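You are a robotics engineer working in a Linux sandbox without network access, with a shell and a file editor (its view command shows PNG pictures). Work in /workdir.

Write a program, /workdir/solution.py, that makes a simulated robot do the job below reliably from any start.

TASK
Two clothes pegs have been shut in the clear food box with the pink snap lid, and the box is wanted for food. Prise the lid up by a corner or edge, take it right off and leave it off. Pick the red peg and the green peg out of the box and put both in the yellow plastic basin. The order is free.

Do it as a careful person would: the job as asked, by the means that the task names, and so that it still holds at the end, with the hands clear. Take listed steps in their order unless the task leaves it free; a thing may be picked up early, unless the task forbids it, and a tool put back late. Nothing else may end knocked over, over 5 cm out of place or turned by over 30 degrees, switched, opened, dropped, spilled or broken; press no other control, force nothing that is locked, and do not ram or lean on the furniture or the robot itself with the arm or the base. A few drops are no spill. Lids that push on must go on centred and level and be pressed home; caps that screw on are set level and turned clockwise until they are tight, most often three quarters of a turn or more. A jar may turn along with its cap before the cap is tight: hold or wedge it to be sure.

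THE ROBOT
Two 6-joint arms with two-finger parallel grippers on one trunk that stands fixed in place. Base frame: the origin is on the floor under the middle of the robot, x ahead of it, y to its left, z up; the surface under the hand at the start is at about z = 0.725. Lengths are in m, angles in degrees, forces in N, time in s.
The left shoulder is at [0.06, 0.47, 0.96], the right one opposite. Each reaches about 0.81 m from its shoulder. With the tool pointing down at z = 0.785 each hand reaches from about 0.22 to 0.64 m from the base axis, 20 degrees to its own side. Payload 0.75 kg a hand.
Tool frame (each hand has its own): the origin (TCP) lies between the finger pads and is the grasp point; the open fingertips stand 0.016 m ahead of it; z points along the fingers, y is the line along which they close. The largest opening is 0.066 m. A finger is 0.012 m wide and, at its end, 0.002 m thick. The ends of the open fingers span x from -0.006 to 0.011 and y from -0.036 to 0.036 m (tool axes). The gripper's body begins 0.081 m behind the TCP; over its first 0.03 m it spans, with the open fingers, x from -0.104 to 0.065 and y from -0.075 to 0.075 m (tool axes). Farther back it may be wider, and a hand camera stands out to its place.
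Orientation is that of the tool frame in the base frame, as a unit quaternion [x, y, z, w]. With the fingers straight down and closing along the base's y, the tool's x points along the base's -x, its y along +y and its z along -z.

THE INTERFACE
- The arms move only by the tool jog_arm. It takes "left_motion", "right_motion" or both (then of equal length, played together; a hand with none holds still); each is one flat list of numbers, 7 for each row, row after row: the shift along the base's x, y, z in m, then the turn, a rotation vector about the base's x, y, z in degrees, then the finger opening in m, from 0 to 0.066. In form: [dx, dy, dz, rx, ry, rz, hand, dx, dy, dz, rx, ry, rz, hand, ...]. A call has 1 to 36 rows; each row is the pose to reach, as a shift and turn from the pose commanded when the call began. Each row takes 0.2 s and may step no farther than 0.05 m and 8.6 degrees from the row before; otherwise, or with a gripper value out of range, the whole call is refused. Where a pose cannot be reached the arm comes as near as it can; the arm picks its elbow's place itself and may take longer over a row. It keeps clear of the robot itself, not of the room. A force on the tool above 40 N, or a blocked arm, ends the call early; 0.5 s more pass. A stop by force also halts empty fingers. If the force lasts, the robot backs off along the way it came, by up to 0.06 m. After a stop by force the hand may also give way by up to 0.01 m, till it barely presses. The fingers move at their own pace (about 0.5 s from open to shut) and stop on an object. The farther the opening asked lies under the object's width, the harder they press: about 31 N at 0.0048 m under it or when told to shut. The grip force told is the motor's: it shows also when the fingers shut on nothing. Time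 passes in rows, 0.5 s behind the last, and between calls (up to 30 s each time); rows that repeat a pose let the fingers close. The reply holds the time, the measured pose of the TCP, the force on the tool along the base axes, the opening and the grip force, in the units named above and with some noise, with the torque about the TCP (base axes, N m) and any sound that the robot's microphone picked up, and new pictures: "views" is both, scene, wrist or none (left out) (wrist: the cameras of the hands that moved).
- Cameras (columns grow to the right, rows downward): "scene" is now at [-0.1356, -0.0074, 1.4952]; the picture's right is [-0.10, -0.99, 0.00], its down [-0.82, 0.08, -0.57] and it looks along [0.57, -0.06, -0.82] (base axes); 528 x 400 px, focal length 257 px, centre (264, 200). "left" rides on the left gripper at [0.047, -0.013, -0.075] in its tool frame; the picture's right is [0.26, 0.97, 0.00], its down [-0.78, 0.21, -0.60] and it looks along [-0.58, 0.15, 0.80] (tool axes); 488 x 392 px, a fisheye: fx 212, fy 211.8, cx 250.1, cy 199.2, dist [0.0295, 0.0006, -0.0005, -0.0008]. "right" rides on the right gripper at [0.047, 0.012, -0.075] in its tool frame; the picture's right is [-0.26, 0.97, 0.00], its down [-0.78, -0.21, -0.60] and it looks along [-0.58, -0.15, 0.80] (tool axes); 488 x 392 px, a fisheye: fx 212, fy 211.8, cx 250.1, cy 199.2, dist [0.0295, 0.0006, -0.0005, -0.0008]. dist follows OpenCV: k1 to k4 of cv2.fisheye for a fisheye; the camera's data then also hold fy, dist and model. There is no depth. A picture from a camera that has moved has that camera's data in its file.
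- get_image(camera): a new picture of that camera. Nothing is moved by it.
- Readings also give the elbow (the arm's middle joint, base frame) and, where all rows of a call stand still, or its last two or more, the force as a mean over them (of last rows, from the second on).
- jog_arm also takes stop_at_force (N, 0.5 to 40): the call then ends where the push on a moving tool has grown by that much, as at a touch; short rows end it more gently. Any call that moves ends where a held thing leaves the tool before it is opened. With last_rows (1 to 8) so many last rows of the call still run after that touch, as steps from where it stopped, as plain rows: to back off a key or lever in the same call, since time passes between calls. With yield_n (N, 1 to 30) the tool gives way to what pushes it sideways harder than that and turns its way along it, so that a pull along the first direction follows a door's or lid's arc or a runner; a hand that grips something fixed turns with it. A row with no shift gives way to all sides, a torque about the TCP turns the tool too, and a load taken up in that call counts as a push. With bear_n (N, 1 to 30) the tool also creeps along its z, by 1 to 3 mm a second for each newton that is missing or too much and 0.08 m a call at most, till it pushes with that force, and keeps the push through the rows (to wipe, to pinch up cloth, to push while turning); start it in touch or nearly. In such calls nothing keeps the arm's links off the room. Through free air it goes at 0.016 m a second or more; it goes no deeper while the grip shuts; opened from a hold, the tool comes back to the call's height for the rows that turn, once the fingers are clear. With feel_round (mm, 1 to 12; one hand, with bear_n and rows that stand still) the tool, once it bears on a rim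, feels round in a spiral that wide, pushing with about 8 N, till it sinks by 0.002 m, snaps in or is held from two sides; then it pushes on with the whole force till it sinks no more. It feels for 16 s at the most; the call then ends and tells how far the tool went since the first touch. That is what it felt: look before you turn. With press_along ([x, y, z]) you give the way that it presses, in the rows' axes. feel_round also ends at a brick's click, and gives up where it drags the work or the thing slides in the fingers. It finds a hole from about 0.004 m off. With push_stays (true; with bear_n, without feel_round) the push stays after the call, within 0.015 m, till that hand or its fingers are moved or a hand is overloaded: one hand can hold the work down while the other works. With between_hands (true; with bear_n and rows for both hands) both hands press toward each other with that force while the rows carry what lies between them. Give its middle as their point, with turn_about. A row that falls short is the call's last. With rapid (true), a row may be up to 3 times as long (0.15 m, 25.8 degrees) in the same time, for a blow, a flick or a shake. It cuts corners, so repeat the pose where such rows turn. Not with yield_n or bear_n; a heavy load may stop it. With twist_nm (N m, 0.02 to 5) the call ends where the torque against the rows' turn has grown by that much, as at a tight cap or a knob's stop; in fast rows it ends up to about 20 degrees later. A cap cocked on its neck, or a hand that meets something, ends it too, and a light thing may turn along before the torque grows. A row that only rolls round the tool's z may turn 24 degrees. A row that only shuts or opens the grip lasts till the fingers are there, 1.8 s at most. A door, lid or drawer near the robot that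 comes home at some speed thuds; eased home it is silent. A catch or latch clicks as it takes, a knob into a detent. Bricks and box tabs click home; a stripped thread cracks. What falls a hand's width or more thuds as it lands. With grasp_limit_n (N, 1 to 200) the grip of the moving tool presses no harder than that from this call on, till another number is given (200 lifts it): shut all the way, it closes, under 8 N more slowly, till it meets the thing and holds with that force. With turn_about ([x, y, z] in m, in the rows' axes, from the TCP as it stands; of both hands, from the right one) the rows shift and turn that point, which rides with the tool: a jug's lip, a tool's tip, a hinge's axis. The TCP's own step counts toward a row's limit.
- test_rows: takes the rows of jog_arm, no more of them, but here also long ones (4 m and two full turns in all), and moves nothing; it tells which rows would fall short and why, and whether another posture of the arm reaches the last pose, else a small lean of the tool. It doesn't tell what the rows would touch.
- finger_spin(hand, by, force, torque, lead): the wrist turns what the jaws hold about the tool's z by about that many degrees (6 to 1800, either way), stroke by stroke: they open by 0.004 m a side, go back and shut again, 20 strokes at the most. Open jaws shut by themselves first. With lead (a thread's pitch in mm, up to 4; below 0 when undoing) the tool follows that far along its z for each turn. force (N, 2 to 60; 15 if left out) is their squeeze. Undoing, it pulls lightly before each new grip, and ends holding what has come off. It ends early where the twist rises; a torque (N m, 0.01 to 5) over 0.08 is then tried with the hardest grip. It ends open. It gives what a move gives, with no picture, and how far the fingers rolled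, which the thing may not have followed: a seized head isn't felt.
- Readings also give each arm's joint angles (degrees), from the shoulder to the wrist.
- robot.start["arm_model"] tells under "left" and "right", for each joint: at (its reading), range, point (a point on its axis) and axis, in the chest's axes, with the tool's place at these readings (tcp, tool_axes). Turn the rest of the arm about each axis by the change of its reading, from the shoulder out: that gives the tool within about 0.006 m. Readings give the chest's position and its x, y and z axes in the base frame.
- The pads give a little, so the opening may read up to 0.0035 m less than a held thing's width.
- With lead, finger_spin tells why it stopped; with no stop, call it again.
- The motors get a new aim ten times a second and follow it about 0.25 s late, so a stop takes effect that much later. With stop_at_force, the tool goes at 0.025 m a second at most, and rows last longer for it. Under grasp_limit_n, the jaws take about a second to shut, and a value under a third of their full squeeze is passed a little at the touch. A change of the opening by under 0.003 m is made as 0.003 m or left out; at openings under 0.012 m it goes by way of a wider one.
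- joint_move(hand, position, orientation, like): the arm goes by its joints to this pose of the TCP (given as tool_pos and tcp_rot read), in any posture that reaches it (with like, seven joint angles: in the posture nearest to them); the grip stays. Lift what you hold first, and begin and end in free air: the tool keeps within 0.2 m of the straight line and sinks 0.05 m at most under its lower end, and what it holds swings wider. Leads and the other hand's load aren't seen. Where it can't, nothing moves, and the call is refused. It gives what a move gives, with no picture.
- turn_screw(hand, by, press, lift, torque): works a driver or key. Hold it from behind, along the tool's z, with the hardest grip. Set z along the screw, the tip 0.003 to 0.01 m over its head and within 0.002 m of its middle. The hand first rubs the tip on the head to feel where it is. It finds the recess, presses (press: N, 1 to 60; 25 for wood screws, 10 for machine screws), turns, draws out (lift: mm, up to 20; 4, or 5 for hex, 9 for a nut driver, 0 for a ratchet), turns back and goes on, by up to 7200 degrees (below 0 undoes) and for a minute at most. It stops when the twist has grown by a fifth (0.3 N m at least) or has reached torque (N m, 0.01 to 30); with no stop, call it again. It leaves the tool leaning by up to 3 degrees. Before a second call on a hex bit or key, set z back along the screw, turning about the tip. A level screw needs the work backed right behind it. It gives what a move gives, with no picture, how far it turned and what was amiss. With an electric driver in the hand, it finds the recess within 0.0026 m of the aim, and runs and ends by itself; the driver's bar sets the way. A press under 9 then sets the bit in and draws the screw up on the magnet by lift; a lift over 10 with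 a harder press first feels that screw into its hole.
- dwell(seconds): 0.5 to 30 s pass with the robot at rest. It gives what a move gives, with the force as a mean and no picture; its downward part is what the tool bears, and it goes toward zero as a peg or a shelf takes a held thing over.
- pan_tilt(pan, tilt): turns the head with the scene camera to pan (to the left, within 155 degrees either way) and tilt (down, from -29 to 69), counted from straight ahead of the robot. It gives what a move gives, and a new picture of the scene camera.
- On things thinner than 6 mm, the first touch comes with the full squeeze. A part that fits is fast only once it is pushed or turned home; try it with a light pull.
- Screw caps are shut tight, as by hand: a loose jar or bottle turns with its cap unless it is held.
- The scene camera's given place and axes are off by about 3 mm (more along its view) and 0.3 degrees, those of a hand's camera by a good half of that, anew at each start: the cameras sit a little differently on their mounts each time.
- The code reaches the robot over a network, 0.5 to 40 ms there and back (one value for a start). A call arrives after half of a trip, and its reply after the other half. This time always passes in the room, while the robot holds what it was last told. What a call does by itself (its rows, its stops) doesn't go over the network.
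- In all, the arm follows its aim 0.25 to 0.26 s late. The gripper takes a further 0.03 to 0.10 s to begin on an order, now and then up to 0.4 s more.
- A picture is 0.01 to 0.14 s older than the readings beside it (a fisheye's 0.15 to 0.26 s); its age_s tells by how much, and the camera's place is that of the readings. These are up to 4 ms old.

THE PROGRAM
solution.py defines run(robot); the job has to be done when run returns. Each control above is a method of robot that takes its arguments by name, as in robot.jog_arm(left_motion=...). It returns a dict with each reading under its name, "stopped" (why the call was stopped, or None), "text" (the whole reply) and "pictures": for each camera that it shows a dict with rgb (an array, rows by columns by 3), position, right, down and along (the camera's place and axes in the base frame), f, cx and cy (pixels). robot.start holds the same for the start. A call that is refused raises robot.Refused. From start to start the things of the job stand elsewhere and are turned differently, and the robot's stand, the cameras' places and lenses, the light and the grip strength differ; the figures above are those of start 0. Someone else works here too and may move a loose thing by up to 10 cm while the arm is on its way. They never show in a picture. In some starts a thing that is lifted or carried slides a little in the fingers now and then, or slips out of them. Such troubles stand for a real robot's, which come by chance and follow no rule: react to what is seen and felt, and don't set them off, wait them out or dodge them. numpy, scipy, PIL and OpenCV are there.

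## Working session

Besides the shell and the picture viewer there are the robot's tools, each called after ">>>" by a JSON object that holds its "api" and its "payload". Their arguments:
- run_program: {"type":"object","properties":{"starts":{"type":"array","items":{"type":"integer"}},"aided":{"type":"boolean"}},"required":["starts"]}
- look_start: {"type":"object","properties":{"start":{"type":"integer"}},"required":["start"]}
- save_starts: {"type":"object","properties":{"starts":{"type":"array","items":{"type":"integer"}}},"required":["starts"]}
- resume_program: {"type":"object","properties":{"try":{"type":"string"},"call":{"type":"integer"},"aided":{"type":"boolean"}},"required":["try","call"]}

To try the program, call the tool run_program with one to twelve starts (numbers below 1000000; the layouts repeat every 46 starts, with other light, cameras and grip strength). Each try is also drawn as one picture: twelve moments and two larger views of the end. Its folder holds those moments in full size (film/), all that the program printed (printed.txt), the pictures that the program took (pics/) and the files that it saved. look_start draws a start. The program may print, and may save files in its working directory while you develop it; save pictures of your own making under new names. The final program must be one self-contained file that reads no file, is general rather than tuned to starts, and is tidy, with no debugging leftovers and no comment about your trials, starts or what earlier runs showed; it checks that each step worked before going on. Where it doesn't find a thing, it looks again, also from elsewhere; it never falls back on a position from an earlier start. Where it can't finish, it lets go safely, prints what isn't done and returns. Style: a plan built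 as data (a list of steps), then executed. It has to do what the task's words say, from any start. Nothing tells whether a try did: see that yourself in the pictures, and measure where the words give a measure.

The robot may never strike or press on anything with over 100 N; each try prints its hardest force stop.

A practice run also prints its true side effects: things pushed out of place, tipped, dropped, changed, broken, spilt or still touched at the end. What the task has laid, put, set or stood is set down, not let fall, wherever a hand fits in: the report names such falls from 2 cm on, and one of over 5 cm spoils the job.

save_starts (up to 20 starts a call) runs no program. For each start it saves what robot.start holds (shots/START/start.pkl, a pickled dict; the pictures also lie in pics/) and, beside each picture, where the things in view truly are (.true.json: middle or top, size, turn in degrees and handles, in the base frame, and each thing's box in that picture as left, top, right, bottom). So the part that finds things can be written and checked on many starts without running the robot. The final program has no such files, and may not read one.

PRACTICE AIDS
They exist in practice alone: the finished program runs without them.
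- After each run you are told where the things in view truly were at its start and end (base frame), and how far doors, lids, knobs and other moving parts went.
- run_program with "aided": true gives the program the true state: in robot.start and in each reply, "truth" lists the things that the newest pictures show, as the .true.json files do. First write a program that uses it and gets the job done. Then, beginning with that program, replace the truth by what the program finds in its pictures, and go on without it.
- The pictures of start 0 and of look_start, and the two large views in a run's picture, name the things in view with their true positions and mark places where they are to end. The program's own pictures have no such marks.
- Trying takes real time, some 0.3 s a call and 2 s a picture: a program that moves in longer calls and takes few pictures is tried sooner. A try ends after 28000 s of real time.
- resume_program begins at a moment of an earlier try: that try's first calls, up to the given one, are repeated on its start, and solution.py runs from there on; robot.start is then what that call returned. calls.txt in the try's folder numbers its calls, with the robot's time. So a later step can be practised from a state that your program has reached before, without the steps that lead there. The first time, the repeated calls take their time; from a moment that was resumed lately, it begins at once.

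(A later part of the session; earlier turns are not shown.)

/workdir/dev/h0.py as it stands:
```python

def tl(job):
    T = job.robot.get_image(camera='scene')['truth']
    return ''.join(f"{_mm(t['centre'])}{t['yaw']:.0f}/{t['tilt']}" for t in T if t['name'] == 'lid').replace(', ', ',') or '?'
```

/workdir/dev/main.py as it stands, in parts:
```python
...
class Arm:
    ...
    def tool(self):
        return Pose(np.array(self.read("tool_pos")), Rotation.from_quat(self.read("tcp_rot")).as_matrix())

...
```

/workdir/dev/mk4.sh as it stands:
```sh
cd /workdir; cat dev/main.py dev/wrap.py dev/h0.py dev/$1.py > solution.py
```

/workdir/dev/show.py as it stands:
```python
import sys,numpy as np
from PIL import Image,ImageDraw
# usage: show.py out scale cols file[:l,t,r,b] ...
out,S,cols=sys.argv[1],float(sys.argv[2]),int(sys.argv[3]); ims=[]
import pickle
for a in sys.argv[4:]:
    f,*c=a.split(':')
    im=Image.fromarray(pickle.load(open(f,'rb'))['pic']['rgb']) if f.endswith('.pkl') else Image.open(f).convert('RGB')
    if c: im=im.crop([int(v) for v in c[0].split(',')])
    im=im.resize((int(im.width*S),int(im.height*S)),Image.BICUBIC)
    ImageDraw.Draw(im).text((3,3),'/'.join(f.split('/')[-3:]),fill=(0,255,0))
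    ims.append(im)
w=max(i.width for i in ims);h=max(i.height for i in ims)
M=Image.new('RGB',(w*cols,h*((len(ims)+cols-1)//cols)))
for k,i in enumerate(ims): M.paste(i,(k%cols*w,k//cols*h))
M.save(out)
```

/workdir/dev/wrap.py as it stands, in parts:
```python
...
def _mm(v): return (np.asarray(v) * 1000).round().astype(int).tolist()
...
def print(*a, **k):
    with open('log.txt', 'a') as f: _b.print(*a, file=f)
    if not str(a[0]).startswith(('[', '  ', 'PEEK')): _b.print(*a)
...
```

>>> {"api": "run_program", "payload": {"starts": [264,266,151,146,176,183], "aided": true}}

```text
start 264: the program ran to its end; ended at 265 s after 209 calls; force stops 0; side effects: none; picture: runs/080_start264/film.png
truly, at the start (base frame, m): food box middle [0.4, 0.331, 0.789], turned 90.0 degrees; plastic basin middle [0.36, 0.072, 0.751], turned -71.0 degrees; lid middle [0.4, 0.331, 0.816], turned 90.0 degrees; round chopping board middle [0.42, 0.331, 0.742], turned 90.0 degrees; clothes peg middle [0.601, 0.525, 0.73], turned 90.0 degrees; clothes peg jaw middle [0.601, 0.536, 0.73], turned to -0.0 degrees (shut 0.0, open 26.0)
truly, at the end (base frame, m): food box middle [0.379, 0.324, 0.789], turned 95.0 degrees; clothes peg middle [0.351, 0.062, 0.734], turned 96.0 degrees; plastic basin middle [0.358, 0.078, 0.751], turned -70.0 degrees; clothes peg middle [0.356, 0.098, 0.734], turned 105.0 degrees; lid middle [0.359, 0.594, 0.73], turned 90.0 degrees; tea cup middle [0.508, -0.595, 0.781], turned 90.0 degrees; tea cup middle [0.502, -0.519, 0.781], turned 90.0 degrees; tea cup middle [0.573, -0.598, 0.781], turned 90.0 degrees; garlic clove middle [0.486, -0.72, 0.732], turned 111.0 degrees; round chopping board middle [0.422, 0.328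, 0.742], turned 91.0 degrees; garlic clove middle [0.527, -0.722, 0.732], turned 161.0 degrees; teapot lid middle [0.668, -0.566, 0.888], turned -120.0 degrees; stone pestle middle [0.584, -0.749, 0.8], turned 90.0 degrees; garlic clove middle [0.525, -0.755, 0.732], turned -174.0 degrees; clothes peg jaw middle [0.601, 0.536, 0.73], turned to -0.0 degrees (shut 0.0, open 26.0); clothes peg middle [0.601, 0.525, 0.73], turned 90.0 degrees
truly, parts that move: clothes peg jaw turns from 0 (shut) to 26 (open) degrees: -0 at the start, -0 to -0 on the way, -0 at the end; clothes peg jaw turns from 0 (shut) to 26 (open) degrees: -0 at the start, -0 to -0 on the way, -0 at the end; clothes peg jaw turns from 0 (shut) to 26 (open) degrees: -0 at the start, -0 to -0 on the way, -0 at the end; clothes peg jaw turns from 0 (shut) to 26 (open) degrees: -0 at the start, -0 to -0 on the way, -0 at the end; clothes peg jaw turns from 0 (shut) to 26 (open) degrees: -0 at the start, -0 to -0 on the way, -0 at the end; clothes peg jaw turns from 0 (shut) to 26 (open) degrees: -0 at the start, -0 to -0 on the way, -0 at the end; clothes peg jaw turns from 0 (shut) to 26 (open) degrees: -0 at the start, -0 to -0 on the way, -0 at the end; clothes peg jaw turns from 0 (shut) to 26 (open) degrees: -0 at the start, -0 to -0 on the way, -0 at the end
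Done: the lid is off and both pegs are in the basin.

start 266: the program ran to its end; ended at 292 s after 224 calls; force stops 0; side effects: none; picture: runs/080_start266/film.png
truly, at the start (base frame, m): food box middle [0.4, 0.336, 0.789], turned 90.0 degrees; plastic basin middle [0.483, -0.014, 0.751], turned -139.0 degrees; lid middle [0.4, 0.336, 0.816], turned 90.0 degrees; round chopping board middle [0.42, 0.336, 0.742], turned 90.0 degrees; clothes peg middle [0.601, 0.53, 0.73], turned 90.0 degrees; clothes peg jaw middle [0.601, 0.541, 0.73], turned to -0.0 degrees (shut 0.0, open 26.0)
truly, at the end (base frame, m): food box middle [0.397, 0.32, 0.789], turned 88.0 degrees; clothes peg middle [0.456, -0.006, 0.734], turned 85.0 degrees; plastic basin middle [0.463, 0.015, 0.751], turned -137.0 degrees; clothes peg middle [0.457, 0.02, 0.734], turned 87.0 degrees; lid middle [0.387, 0.6, 0.73], turned 90.0 degrees; tea cup middle [0.501, -0.519, 0.781], turned 90.0 degrees; tea cup middle [0.508, -0.595, 0.781], turned 90.0 degrees; tea cup middle [0.572, -0.598, 0.781], turned 90.0 degrees; garlic clove middle [0.485, -0.72, 0.732], turned 111.0 degrees; round chopping board middle [0.42, 0.336, 0.742], turned 90.0 degrees; garlic clove middle [0.484, -0.754, 0.732], turned 136.0 degrees; garlic clove middle [0.526, -0.722, 0.732], turned 161.0 degrees; teapot lid middle [0.668, -0.566, 0.888], turned -120.0 degrees; stone pestle middle [0.584, -0.749, 0.8], turned 90.0 degrees; garlic clove middle [0.525, -0.756, 0.732], turned -174.0 degrees; clothes peg jaw middle [0.601, 0.541, 0.73], turned to -0.0 degrees (shut 0.0, open 26.0)
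truly, parts that move: clothes peg jaw turns from 0 (shut) to 26 (open) degrees: -0 at the start, -0 to -0 on the way, -0 at the end; clothes peg jaw turns from 0 (shut) to 26 (open) degrees: -0 at the start, -0 to -0 on the way, -0 at the end; clothes peg jaw turns from 0 (shut) to 26 (open) degrees: -0 at the start, -0 to -0 on the way, -0 at the end; clothes peg jaw turns from 0 (shut) to 26 (open) degrees: -0 at the start, -0 to -0 on the way, -0 at the end; clothes peg jaw turns from 0 (shut) to 26 (open) degrees: -0 at the start, -0 to -0 on the way, -0 at the end; clothes peg jaw turns from 0 (shut) to 26 (open) degrees: -0 at the start, -0 to -0 on the way, -0 at the end; clothes peg jaw turns from 0 (shut) to 26 (open) degrees: -0 at the start, -0 to -0 on the way, -0 at the end; clothes peg jaw turns from 0 (shut) to 26 (open) degrees: -0 at the start, -0 to -0 on the way, -0 at the end
Done: the lid is off and both pegs are in the basin.

start 151: the program ran to its end; ended at 136 s after 102 calls; force stops 0; side effects: peg is still touched; peg jaw is still touched; picture: runs/080_start151/film.png
truly, at the start (base frame, m): food box middle [0.416, 0.05, 0.789], turned 90.0 degrees; plastic basin middle [0.529, -0.24, 0.751], turned -21.0 degrees; lid middle [0.416, 0.05, 0.816], turned 90.0 degrees; round chopping board middle [0.436, 0.05, 0.742], turned 90.0 degrees; clothes peg middle [0.617, 0.244, 0.73], turned 90.0 degrees; clothes peg jaw middle [0.617, 0.255, 0.73], turned to -0.0 degrees (shut 0.0, open 26.0)
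truly, at the end (base frame, m): food box middle [0.422, 0.041, 0.789], turned 96.0 degrees; clothes peg middle [0.41, 0.036, 0.769], turned 96.0 degrees; plastic basin middle [0.529, -0.24, 0.751], turned -21.0 degrees; clothes peg middle [0.3, 0.562, 0.982], turned 89.0 degrees; clothes peg jaw middle [0.3, 0.573, 0.982], turned to -0.0 degrees (shut 0.0, open 26.0); tea cup middle [0.451, -0.619, 0.781], turned 90.0 degrees; tea cup middle [0.458, -0.695, 0.781], turned 90.0 degrees; tea cup middle [0.522, -0.698, 0.781], turned 90.0 degrees; teapot lid middle [0.618, -0.666, 0.888], turned -120.0 degrees; tea tray middle [0.565, -0.55, 0.742], turned 87.0 degrees; teapot middle [0.619, -0.663, 0.818], turned -120.0 degrees; lid middle [0.417, 0.299, 0.73], turned 91.0 degrees; garlic clove middle [0.434, -0.854, 0.732], turned 136.0 degrees; stone pestle middle [0.534, -0.849, 0.8], turned 90.0 degrees
truly, parts that move: clothes peg jaw turns from 0 (shut) to 26 (open) degrees: -0 at the start, -0 to -0 on the way, -0 at the end; clothes peg jaw turns from 0 (shut) to 26 (open) degrees: -0 at the start, -0 to -0 on the way, -0 at the end; clothes peg jaw turns from 0 (shut) to 26 (open) degrees: -0 at the start, -0 to -0 on the way, -0 at the end; clothes peg jaw turns from 0 (shut) to 26 (open) degrees: -0 at the start, -0 to -0 on the way, -0 at the end; clothes peg jaw turns from 0 (shut) to 26 (open) degrees: -0 at the start, -0 to -0 on the way, -0 at the end; clothes peg jaw turns from 0 (shut) to 26 (open) degrees: -0 at the start, -0 to -0 on the way, -0 at the end; clothes peg jaw turns from 0 (shut) to 26 (open) degrees: -0 at the start, -0 to -0 on the way, -0 at the end; clothes peg jaw turns from 0 (shut) to 26 (open) degrees: -0 at the start, -0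 to -0 on the way, -0 at the end
put the green peg in the basin: the left hand does not reach the place for the peg
put the green peg in the basin: the left hand does not reach the place for the peg
put the green peg in the basin: the left hand does not reach the place for the peg
put the green peg in the basin: the left hand does not reach the place for the peg
put the green peg in the basin: the left hand does not reach the place for the peg
put the green peg in the basin: the left hand does not reach the place for the peg
put the green peg in the basin: the left hand does not reach the place for the peg
put the green peg in the basin: the left hand does not reach the place for the peg
let go: the left hand does not reach the place for the peg
let go: the left hand does not reach the place for the peg
let go: the left hand does not reach the place for the peg
Not done: put the green peg in the basin; put the red peg in the basin; check the basin; clear the hands

start 146: the program ran to its end; ended at 307 s after 242 calls; force stops 1, the hardest at 40 N; side effects: none; picture: runs/080_start146/film.png
truly, at the start (base frame, m): food box middle [0.4, 0.294, 0.789], turned 90.0 degrees; plastic basin middle [0.409, 0.039, 0.751], turned -100.0 degrees; lid middle [0.4, 0.294, 0.816], turned 90.0 degrees; round chopping board middle [0.42, 0.294, 0.742], turned 90.0 degrees; clothes peg middle [0.601, 0.488, 0.73], turned 90.0 degrees; clothes peg jaw middle [0.601, 0.499, 0.73], turned to -0.0 degrees (shut 0.0, open 26.0)
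truly, at the end (base frame, m): food box middle [0.4, 0.277, 0.789], turned 92.0 degrees; clothes peg middle [0.402, 0.028, 0.734], turned 91.0 degrees; plastic basin middle [0.406, 0.048, 0.751], turned -100.0 degrees; clothes peg middle [0.398, 0.054, 0.734], turned 94.0 degrees; lid middle [0.351, 0.552, 0.73], turned 92.0 degrees; tea cup middle [0.501, -0.569, 0.781], turned 90.0 degrees; tea cup middle [0.508, -0.645, 0.781], turned 90.0 degrees; tea cup middle [0.572, -0.648, 0.781], turned 90.0 degrees; teapot lid middle [0.668, -0.616, 0.888], turned -120.0 degrees; round chopping board middle [0.42, 0.294, 0.742], turned 90.0 degrees; clothes peg middle [0.601, 0.488, 0.73], turned 90.0 degrees; tea tray middle [0.615, -0.5, 0.742], turned 87.0 degrees; teapot middle [0.669, -0.613, 0.818], turned -120.0 degrees; stone pestle middle [0.584, -0.799, 0.8], turned 90.0 degrees
truly, parts that move: clothes peg jaw turns from 0 (shut) to 26 (open) degrees: -0 at the start, -0 to -0 on the way, -0 at the end; clothes peg jaw turns from 0 (shut) to 26 (open) degrees: -0 at the start, -0 to -0 on the way, -0 at the end; clothes peg jaw turns from 0 (shut) to 26 (open) degrees: -0 at the start, -0 to -0 on the way, -0 at the end; clothes peg jaw turns from 0 (shut) to 26 (open) degrees: -0 at the start, -0 to -0 on the way, -0 at the end; clothes peg jaw turns from 0 (shut) to 26 (open) degrees: -0 at the start, -0 to -0 on the way, -0 at the end; clothes peg jaw turns from 0 (shut) to 26 (open) degrees: -0 at the start, -0 to -0 on the way, -0 at the end; clothes peg jaw turns from 0 (shut) to 26 (open) degrees: -0 at the start, -0 to -0 on the way, -0 at the end; clothes peg jaw turns from 0 (shut) to 26 (open) degrees: -0 at the start, -0 to -0 on the way, -0 at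 the end
prise the lid up: stopped in row 5 (right hand): the force on the tool passed its limit at 40 N (the readings are from after the stop); the commanded pose is now the measured one
Done: the lid is off and both pegs are in the basin.

start 176: the program ran to its end; ended at 229 s after 189 calls; force stops 0; side effects: none; picture: runs/080_start176/film.png
truly, at the start (base frame, m): food box middle [0.4, 0.275, 0.789], turned 90.0 degrees; plastic basin middle [0.531, 0.001, 0.751], turned -5.0 degrees; lid middle [0.4, 0.275, 0.816], turned 90.0 degrees; round chopping board middle [0.42, 0.275, 0.742], turned 90.0 degrees; clothes peg middle [0.601, 0.469, 0.73], turned 90.0 degrees; clothes peg jaw middle [0.601, 0.48, 0.73], turned to -0.0 degrees (shut 0.0, open 26.0)
truly, at the end (base frame, m): food box middle [0.408, 0.241, 0.789], turned 91.0 degrees; clothes peg middle [0.496, 0.003, 0.734], turned 88.0 degrees; plastic basin middle [0.503, 0.021, 0.751], turned -6.0 degrees; clothes peg middle [0.497, 0.032, 0.734], turned 90.0 degrees; lid middle [0.391, 0.55, 0.73], turned 91.0 degrees; tea cup middle [0.501, -0.569, 0.781], turned 90.0 degrees; tea cup middle [0.508, -0.645, 0.781], turned 90.0 degrees; tea cup middle [0.572, -0.648, 0.781], turned 90.0 degrees; teapot lid middle [0.668, -0.616, 0.888], turned -120.0 degrees; garlic clove middle [0.526, -0.772, 0.732], turned 161.0 degrees; tea tray middle [0.615, -0.5, 0.742], turned 87.0 degrees; clothes peg jaw middle [0.601, 0.48, 0.73], turned to -0.0 degrees (shut 0.0, open 26.0); clothes peg middle [0.601, 0.469, 0.73], turned 90.0 degrees; round chopping board middle [0.42, 0.275, 0.742], turned 90.0 degrees; teapot middle [0.669, -0.613, 0.818], turned -120.0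 degrees; stone pestle middle [0.584, -0.799, 0.8], turned 90.0 degrees
truly, parts that move: clothes peg jaw turns from 0 (shut) to 26 (open) degrees: -0 at the start, -0 to -0 on the way, -0 at the end; clothes peg jaw turns from 0 (shut) to 26 (open) degrees: -0 at the start, -0 to -0 on the way, -0 at the end; clothes peg jaw turns from 0 (shut) to 26 (open) degrees: -0 at the start, -0 to -0 on the way, -0 at the end; clothes peg jaw turns from 0 (shut) to 26 (open) degrees: -0 at the start, -0 to -0 on the way, -0 at the end; clothes peg jaw turns from 0 (shut) to 26 (open) degrees: -0 at the start, -0 to -0 on the way, -0 at the end; clothes peg jaw turns from 0 (shut) to 26 (open) degrees: -0 at the start, -0 to -0 on the way, -0 at the end; clothes peg jaw turns from 0 (shut) to 26 (open) degrees: -0 at the start, -0 to -0 on the way, -0 at the end; clothes peg jaw turns from 0 (shut) to 26 (open) degrees: -0 at the start, -0 to -0 on the way, -0 at the end
Done: the lid is off and both pegs are in the basin.

start 183: the program ran to its end; ended at 206 s after 167 calls; force stops 0; side effects: none; picture: runs/080_start183/film.png
truly, at the start (base frame, m): food box middle [0.45, 0.231, 0.789], turned 90.0 degrees; plastic basin middle [0.37, -0.05, 0.751], turned -137.0 degrees; lid middle [0.45, 0.231, 0.816], turned 90.0 degrees; round chopping board middle [0.47, 0.231, 0.742], turned 90.0 degrees; clothes peg middle [0.651, 0.425, 0.73], turned 90.0 degrees; clothes peg jaw middle [0.651, 0.436, 0.73], turned to -0.0 degrees (shut 0.0, open 26.0)
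truly, at the end (base frame, m): food box middle [0.45, 0.222, 0.789], turned 92.0 degrees; clothes peg middle [0.355, -0.046, 0.734], turned 95.0 degrees; plastic basin middle [0.359, -0.026, 0.751], turned -137.0 degrees; clothes peg middle [0.351, -0.02, 0.734], turned 96.0 degrees; lid middle [0.395, 0.48, 0.73], turned 89.0 degrees; tea cup middle [0.552, -0.569, 0.781], turned 90.0 degrees; tea cup middle [0.558, -0.645, 0.781], turned 90.0 degrees; tea cup middle [0.623, -0.648, 0.781], turned 90.0 degrees; garlic clove middle [0.536, -0.77, 0.732], turned 111.0 degrees; teapot lid middle [0.718, -0.616, 0.888], turned -120.0 degrees; garlic clove middle [0.577, -0.772, 0.732], turned 161.0 degrees; tea tray middle [0.665, -0.5, 0.742], turned 87.0 degrees; stone pestle middle [0.634, -0.799, 0.8], turned 90.0 degrees; teapot middle [0.72, -0.613, 0.818], turned -120.0 degrees; round chopping board middle [0.47, 0.231, 0.742], turned 90.0 degrees
truly, parts that move: clothes peg jaw turns from 0 (shut) to 26 (open) degrees: -0 at the start, -0 to -0 on the way, -0 at the end; clothes peg jaw turns from 0 (shut) to 26 (open) degrees: -0 at the start, -0 to -0 on the way, -0 at the end; clothes peg jaw turns from 0 (shut) to 26 (open) degrees: -0 at the start, -0 to -0 on the way, -0 at the end; clothes peg jaw turns from 0 (shut) to 26 (open) degrees: -0 at the start, -0 to -0 on the way, -0 at the end; clothes peg jaw turns from 0 (shut) to 26 (open) degrees: -0 at the start, -0 to -0 on the way, -0 at the end; clothes peg jaw turns from 0 (shut) to 26 (open) degrees: -0 at the start, -0 to -0 on the way, -0 at the end; clothes peg jaw turns from 0 (shut) to 26 (open) degrees: -0 at the start, -0 to -0 on the way, -0 at the end; clothes peg jaw turns from 0 (shut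) to 26 (open) degrees: -0 at the start, -0 to -0 on the way, -0 at the end
Done: the lid is off and both pegs are in the basin.
```

```bash
cd /workdir && grep -n "put_in_basin\|set_down\|carry\|basin" runs/080_start176/log.txt | sed -n 12,60p | sed 's/box .*basin/basin/' | cut -c1-150; cat > dev/h18.py <<'E'
_pr = Arm.play_rows
def _pr2(self, *a):
    import inspect
    _pr(self, *a)
    names = [f.function for f in inspect.stack()[1:10]]
    if 'put_in_basin' in names and 'set_down' in names:
        T = self.job.robot.get_image(camera=self.side)['truth']
        print('  PEEK', *[f"{t['name'].split()[-1]} {_mm(t['centre'])}/{t['tilt']}" for t in T if t['name'] in ('plastic basin', 'clothes peg') and t['centre'][1] < 0.15], 'z-axis', self.tool.rotation[:, 2].round(2))
Arm.play_rows = _pr2
E
sh dev/mk4.sh h18
```

```text
88:  PIC #9 left basin [531, 1, 751] -5 0 | peg [418, 264, 769] 94 0 | lid [403, 249, 817] 94 0 | peg [601, 469, 730] 90 0
92:  PIC #10 left basin [531, 1, 751] -5 0 | peg [418, 264, 769] 94 0 | lid [403, 249, 817] 94 0 | peg [601, 469, 730] 90 0
112:  PIC #11 scene basin [531, 1, 751] -5 0 | peg [418, 264, 769] 94 0 | lid [391, 550, 730] 91 0 | peg [601, 469, 730] 90 0
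113:   FIND #11 basin ([520, 5, 780], [0.0, -6.2, -0.5], 'moved', [20, 5, 4]) 0.1
118:  PIC #12 left basin [531, 1, 751] -5 0 | peg [418, 264, 769] 94 0 | lid [391, 550, 730] 91 0 | peg [601, 469, 730] 90 0
125:  PIC #13 left basin [531, 1, 751] -5 0 | peg [418, 264, 769] 94 0 | peg [601, 469, 730] 90 0 | lid [391, 550, 730] 91 0
132:  PIC #14 left basin [531, 1, 751] -5 0 | peg [418, 264, 769] 94 0 | peg [601, 469, 730] 90 0 | lid [391, 550, 730] 91 0
145:[151.1] slide<carry l [4, -2, 29] -> [423, 276, 867] F [-1, 0, -10] 0.0114 q   
146:[153.8] carry<put_in_basin l [49, -238, -21] -> [479, 36, 858] F [-14, 16, 1] 0.0114 q   
147:[154.7] look<see_basin l [0, 0, 0] -> [480, 35, 858] F [-14, 17, 0] 0.0114 q   
148:  PIC #15 left basin [531, 1, 751] -5 0 | peg [458, 23, 861] 89 17
149:   FIND #15 basin ([520, 7, 786], [-0.5, 1.1, -0.5], 'moved', [-1, 2, 6]) 0.0
150:[156.0] carry<put_in_basin l [11, -1, -7] -> [489, 32, 851] F [-13, 15, 0] 0.0114 q   
151:[157.3] put_in_basin<move_peg l [15, 6, -51] -> [502, 40, 799] F [-15, 16, 4] 0.0114 q   
152:[158.2] put_in_basin<move_peg l [3, -3, 19] -> [506, 38, 801] F [10, -12, -3] 0.0114 q   
153:[159.2] look<see_basin l [0, 0, 0] -> [506, 38, 801] F [10, -11, -3] 0.0114 q   
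154:  PIC #16 left basin [531, 1, 751] -5 0 | peg [484, 26, 805] 92 17
155:   FIND #16 basin ([523, 8, 783], [-0.7, 1.6, -0.5], 'moved', [4, 1, -3]) 0.1
156:[160.8] set_down<put_in_basin l [23, -6, -57] -> [527, 30, 763] F [-17, 16, 6] 0.0112 q   
157:[161.7] set_down<put_in_basin l [2, -3, 0] -> [530, 27, 762] F [-19, 19, 4] 0.0112 q   
158:[163.2] sink<set_down l [12, -5, -18] -> [543, 22, 744] F [-21, 21, 6] 0.0112 q   
163:[168.7] grip<set_down l [0, 0, 0] -> [545, 21, 738] F [0, 1, 1] 0.0242 q   
164:[170.2] set_down<put_in_basin l [-10, 2, 29] -> [530, 32, 741] F [21, -21, -9] 0.0242 q   
165:[171.6] set_down<put_in_basin l [-36, 16, 81] -> [501, 43, 827] F [16, -17, -6] 0.0242 q   
166:[172.5] look<see_basin l [0, 0, 0] -> [500, 44, 827] F [16, -17, -6] 0.0242 q   
167:  PIC #17 left basin [515, 15, 751] -5 0 | peg [507, 18, 734] 85 0
168:   FIND #17 basin ([507, 22, 786], [-0.3, 1.4, -0.6], 'moved', [-16, 13, 3]) 0.1
173:  PIC #18 left basin [515, 15, 751] -5 0 | peg [507, 18, 734] 85 0 | lid [391, 550, 730] 91 0 | peg [601, 469, 730] 90 0
179:  PIC #19 left basin [515, 15, 751] -5 0 | peg [507, 18, 734] 85 0 | lid [391, 550, 730] 91 0 | peg [601, 469, 730] 90 0
184:  PIC #20 left basin [515, 15, 751] -5 0 | peg [601, 469, 730] 90 0 | lid [391, 550, 730] 91 0
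195:[194.3] slide<carry l [4, -3, 27] -> [398, 247, 866] F [0, 1, -10] 0.013 q   
196:[197.1] carry<put_in_basin l [64, -209, -20] -> [468, 37, 857] F [-11, 14, 1] 0.013 q   
197:[198.0] look<see_basin l [0, 0, 0] -> [468, 37, 857] F [-8, 11, 2] 0.013 q   
198:  PIC #21 left basin [515, 15, 751] -5 0 | peg [507, 18, 734] 85 0
199:   FIND #21 basin ([503, 22, 788], [0.0, 1.6, -0.5], 'moved', [-17, 17, 8]) 0.1
200:[199.1] carry<put_in_basin l [6, 6, -4] -> [471, 41, 853] F [-16, 18, -1] 0.013 q   
201:[200.4] put_in_basin<move_peg l [14, -17, -44] -> [484, 27, 809] F [-15, 18, 3] 0.013 q   
202:[201.4] put_in_basin<move_peg l [2, -4, 19] -> [485, 24, 811] F [4, -3, -3] 0.013 q   
203:[202.3] look<see_basin l [0, 0, 0] -> [485, 24, 811] F [4, -3, -2] 0.013 q   
204:  PIC #22 left basin [515, 15, 751] -5 0 | peg [507, 18, 734] 85 0
205:   FIND #22 basin ([506, 19, 786], [0.3, 1.4, -0.5], 'moved', [3, -3, -2]) 0.1
206:[203.9] set_down<put_in_basin l [18, -8, -62] -> [503, 14, 765] F [-18, 19, 5] 0.013 q   
207:[205.4] sink<set_down l [11, -6, -17] -> [517, 8, 747] F [-21, 23, 4] 0.013 q   
216:[214.6] grip<set_down l [0, 0, 0] -> [520, 5, 732] F [-15, 17, 3] 0.0238 q   
217:[216.1] set_down<put_in_basin l [-9, 3, 26] -> [508, 13, 734] F [20, -23, -10] 0.0238 q   
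218:[217.5] set_down<put_in_basin l [-29, 13, 84] -> [481, 20, 823] F [18, -19, -5] 0.0238 q   
219:[218.4] look<see_basin l [0, 0, 0] -> [480, 21, 822] F [19, -21, -6] 0.0238 q   
220:  PIC #23 left basin [503, 21, 751] -6 0 | peg [497, 32, 734] 90 0
221:   FIND #23 basin ([494, 24, 787], [0.1, 1.6, -0.6], 'moved', [-12, 5, 1]) 0.1
```

>>> {"api": "run_program", "payload": {"starts": [176], "aided": true}}

```text
start 176: the program ran to its end; ended at 225 s after 207 calls; force stops 0; side effects: none; picture: runs/081_start176/film.png
truly, at the start (base frame, m): food box middle [0.4, 0.275, 0.789], turned 90.0 degrees; plastic basin middle [0.531, 0.001, 0.751], turned -5.0 degrees; lid middle [0.4, 0.275, 0.816], turned 90.0 degrees; round chopping board middle [0.42, 0.275, 0.742], turned 90.0 degrees; clothes peg middle [0.601, 0.469, 0.73], turned 90.0 degrees; clothes peg jaw middle [0.601, 0.48, 0.73], turned to -0.0 degrees (shut 0.0, open 26.0)
truly, at the end (base frame, m): food box middle [0.403, 0.24, 0.789], turned 91.0 degrees; clothes peg middle [0.502, 0.001, 0.734], turned 87.0 degrees; plastic basin middle [0.509, 0.02, 0.751], turned -6.0 degrees; clothes peg middle [0.501, 0.027, 0.734], turned 85.0 degrees; lid middle [0.386, 0.554, 0.73], turned 92.0 degrees; tea cup middle [0.501, -0.569, 0.781], turned 90.0 degrees; tea cup middle [0.508, -0.645, 0.781], turned 90.0 degrees; tea cup middle [0.572, -0.648, 0.781], turned 90.0 degrees; teapot lid middle [0.668, -0.616, 0.888], turned -120.0 degrees; garlic clove middle [0.526, -0.772, 0.732], turned 161.0 degrees; tea tray middle [0.615, -0.5, 0.742], turned 87.0 degrees; clothes peg jaw middle [0.601, 0.48, 0.73], turned to -0.0 degrees (shut 0.0, open 26.0); clothes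 peg middle [0.601, 0.469, 0.73], turned 90.0 degrees; round chopping board middle [0.42, 0.275, 0.742], turned 90.0 degrees; teapot middle [0.669, -0.613, 0.818], turned -120.0 degrees; stone pestle middle [0.584, -0.799, 0.8], turned 90.0 degrees
truly, parts that move: clothes peg jaw turns from 0 (shut) to 26 (open) degrees: -0 at the start, -0 to -0 on the way, -0 at the end; clothes peg jaw turns from 0 (shut) to 26 (open) degrees: -0 at the start, -0 to -0 on the way, -0 at the end; clothes peg jaw turns from 0 (shut) to 26 (open) degrees: -0 at the start, -0 to -0 on the way, -0 at the end; clothes peg jaw turns from 0 (shut) to 26 (open) degrees: -0 at the start, -0 to -0 on the way, -0 at the end; clothes peg jaw turns from 0 (shut) to 26 (open) degrees: -0 at the start, -0 to -0 on the way, -0 at the end; clothes peg jaw turns from 0 (shut) to 26 (open) degrees: -0 at the start, -0 to -0 on the way, -0 at the end; clothes peg jaw turns from 0 (shut) to 26 (open) degrees: -0 at the start, -0 to -0 on the way, -0 at the end; clothes peg jaw turns from 0 (shut) to 26 (open) degrees: -0 at the start, -0 to -0 on the way, -0 at the end
Done: the lid is off and both pegs are in the basin.
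```

```bash
cd /workdir && grep -n "PEEK\|set_down\|sink" runs/081_start176/log.txt | grep -v pick_peg | cut -c1-150 | head -70; python dev/show.py /tmp/a.png 1.2 3 runs/081_start176/p16.pkl runs/081_start176/p17.pkl runs/081_start176/p23.pkl
```

```text
130:[134.6] _pr2<sink l [1, 2, -29] -> [433, 278, 774] F [-11, 6, 5] 0.0255 q   
149:[153.2] _pr2<set_down l [22, -7, -59] -> [528, 29, 762] F [-15, 17, 6] 0.0114 q   
150:  PEEK basin [531, 1, 755]/6 peg [504, 18, 771]/26 z-axis [ 0.41 -0.19 -0.89]
151:[154.2] _pr2<set_down l [2, -2, 1] -> [532, 26, 762] F [-19, 19, 4] 0.0114 q   
152:  PEEK basin [531, 2, 751]/0 peg [507, 15, 771]/26 z-axis [ 0.41 -0.2  -0.89]
153:[155.7] _pr2<sink l [11, -6, -18] -> [543, 21, 744] F [-20, 20, 4] 0.0114 q   
154:  PEEK basin [531, 2, 751]/0 peg [519, 10, 753]/26 z-axis [ 0.41 -0.2  -0.89]
156:  PEEK basin [531, 2, 751]/0 peg [519, 10, 748]/26 z-axis [ 0.41 -0.2  -0.89]
158:  PEEK basin [531, 2, 751]/0 peg [519, 10, 748]/26 z-axis [ 0.41 -0.2  -0.89]
160:  PEEK basin [532, 1, 751]/0 peg [521, 8, 747]/26 z-axis [ 0.42 -0.21 -0.89]
162:  PEEK basin [532, 1, 751]/0 peg [521, 8, 747]/26 z-axis [ 0.41 -0.21 -0.89]
164:  PEEK basin [527, 6, 751]/0 peg [518, 8, 734]/0 z-axis [ 0.41 -0.21 -0.89]
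165:[163.5] _pr2<set_down l [-10, 2, 30] -> [532, 27, 746] F [22, -22, -8] 0.0244 q   
166:  PEEK basin [521, 13, 751]/0 peg [512, 14, 734]/0 z-axis [ 0.4  -0.19 -0.9 ]
167:[164.8] _pr2<set_down l [-36, 17, 81] -> [502, 39, 833] F [16, -17, -5] 0.0244 q   
168:  PEEK basin [521, 13, 751]/0 peg [512, 14, 734]/0 z-axis [ 0.41 -0.2  -0.89]
192:[180.4] _pr2<sink l [0, 2, -28] -> [403, 252, 772] F [-11, 6, 5] 0.0244 q   
211:[199.8] _pr2<set_down l [19, -7, -62] -> [509, 12, 765] F [-17, 18, 5] 0.0136 q   
212:  PEEK peg [496, 1, 770]/15 basin [521, 13, 751]/0 peg [512, 14, 734]/0 z-axis [ 0.37 -0.18 -0.91]
213:[201.3] _pr2<sink l [12, -6, -18] -> [522, 4, 748] F [-20, 22, 4] 0.0136 q   
214:  PEEK peg [509, -7, 753]/15 basin [521, 13, 751]/0 peg [512, 14, 734]/0 z-axis [ 0.37 -0.19 -0.91]
216:  PEEK peg [509, -6, 749]/15 basin [521, 12, 751]/0 peg [511, 14, 734]/0 z-axis [ 0.37 -0.18 -0.91]
218:  PEEK peg [509, -7, 746]/15 basin [520, 12, 751]/0 peg [511, 13, 734]/0 z-axis [ 0.37 -0.19 -0.91]
220:  PEEK peg [509, -7, 743]/15 basin [519, 11, 751]/0 peg [509, 12, 734]/0 z-axis [ 0.37 -0.19 -0.91]
222:  PEEK peg [509, -7, 741]/14 basin [519, 11, 751]/0 peg [509, 13, 734]/0 z-axis [ 0.38 -0.19 -0.91]
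224:  PEEK peg [510, -8, 739]/13 basin [518, 11, 751]/0 peg [509, 14, 734]/0 z-axis [ 0.38 -0.19 -0.91]
226:  PEEK peg [509, -8, 737]/13 basin [518, 11, 751]/0 peg [509, 16, 734]/0 z-axis [ 0.38 -0.19 -0.91]
228:  PEEK peg [511, -9, 737]/13 basin [519, 9, 751]/0 peg [510, 14, 734]/0 z-axis [ 0.38 -0.19 -0.9 ]
230:  PEEK peg [511, -9, 737]/13 basin [519, 10, 751]/0 peg [510, 15, 734]/0 z-axis [ 0.38 -0.19 -0.91]
232:  PEEK peg [512, -7, 734]/0 basin [519, 11, 751]/0 peg [510, 19, 734]/0 z-axis [ 0.38 -0.19 -0.9 ]
233:[212.9] _pr2<set_down l [-10, 2, 29] -> [512, 11, 736] F [19, -22, -10] 0.0244 q   
234:  PEEK peg [502, 1, 734]/0 basin [509, 20, 751]/0 peg [501, 27, 734]/0 z-axis [ 0.36 -0.17 -0.92]
235:[214.3] _pr2<set_down l [-33, 16, 82] -> [484, 21, 821] F [17, -18, -7] 0.0244 q   
236:  PEEK peg [502, 1, 734]/0 basin [509, 20, 751]/0 peg [501, 27, 734]/0 z-axis [ 0.36 -0.18 -0.91]
```

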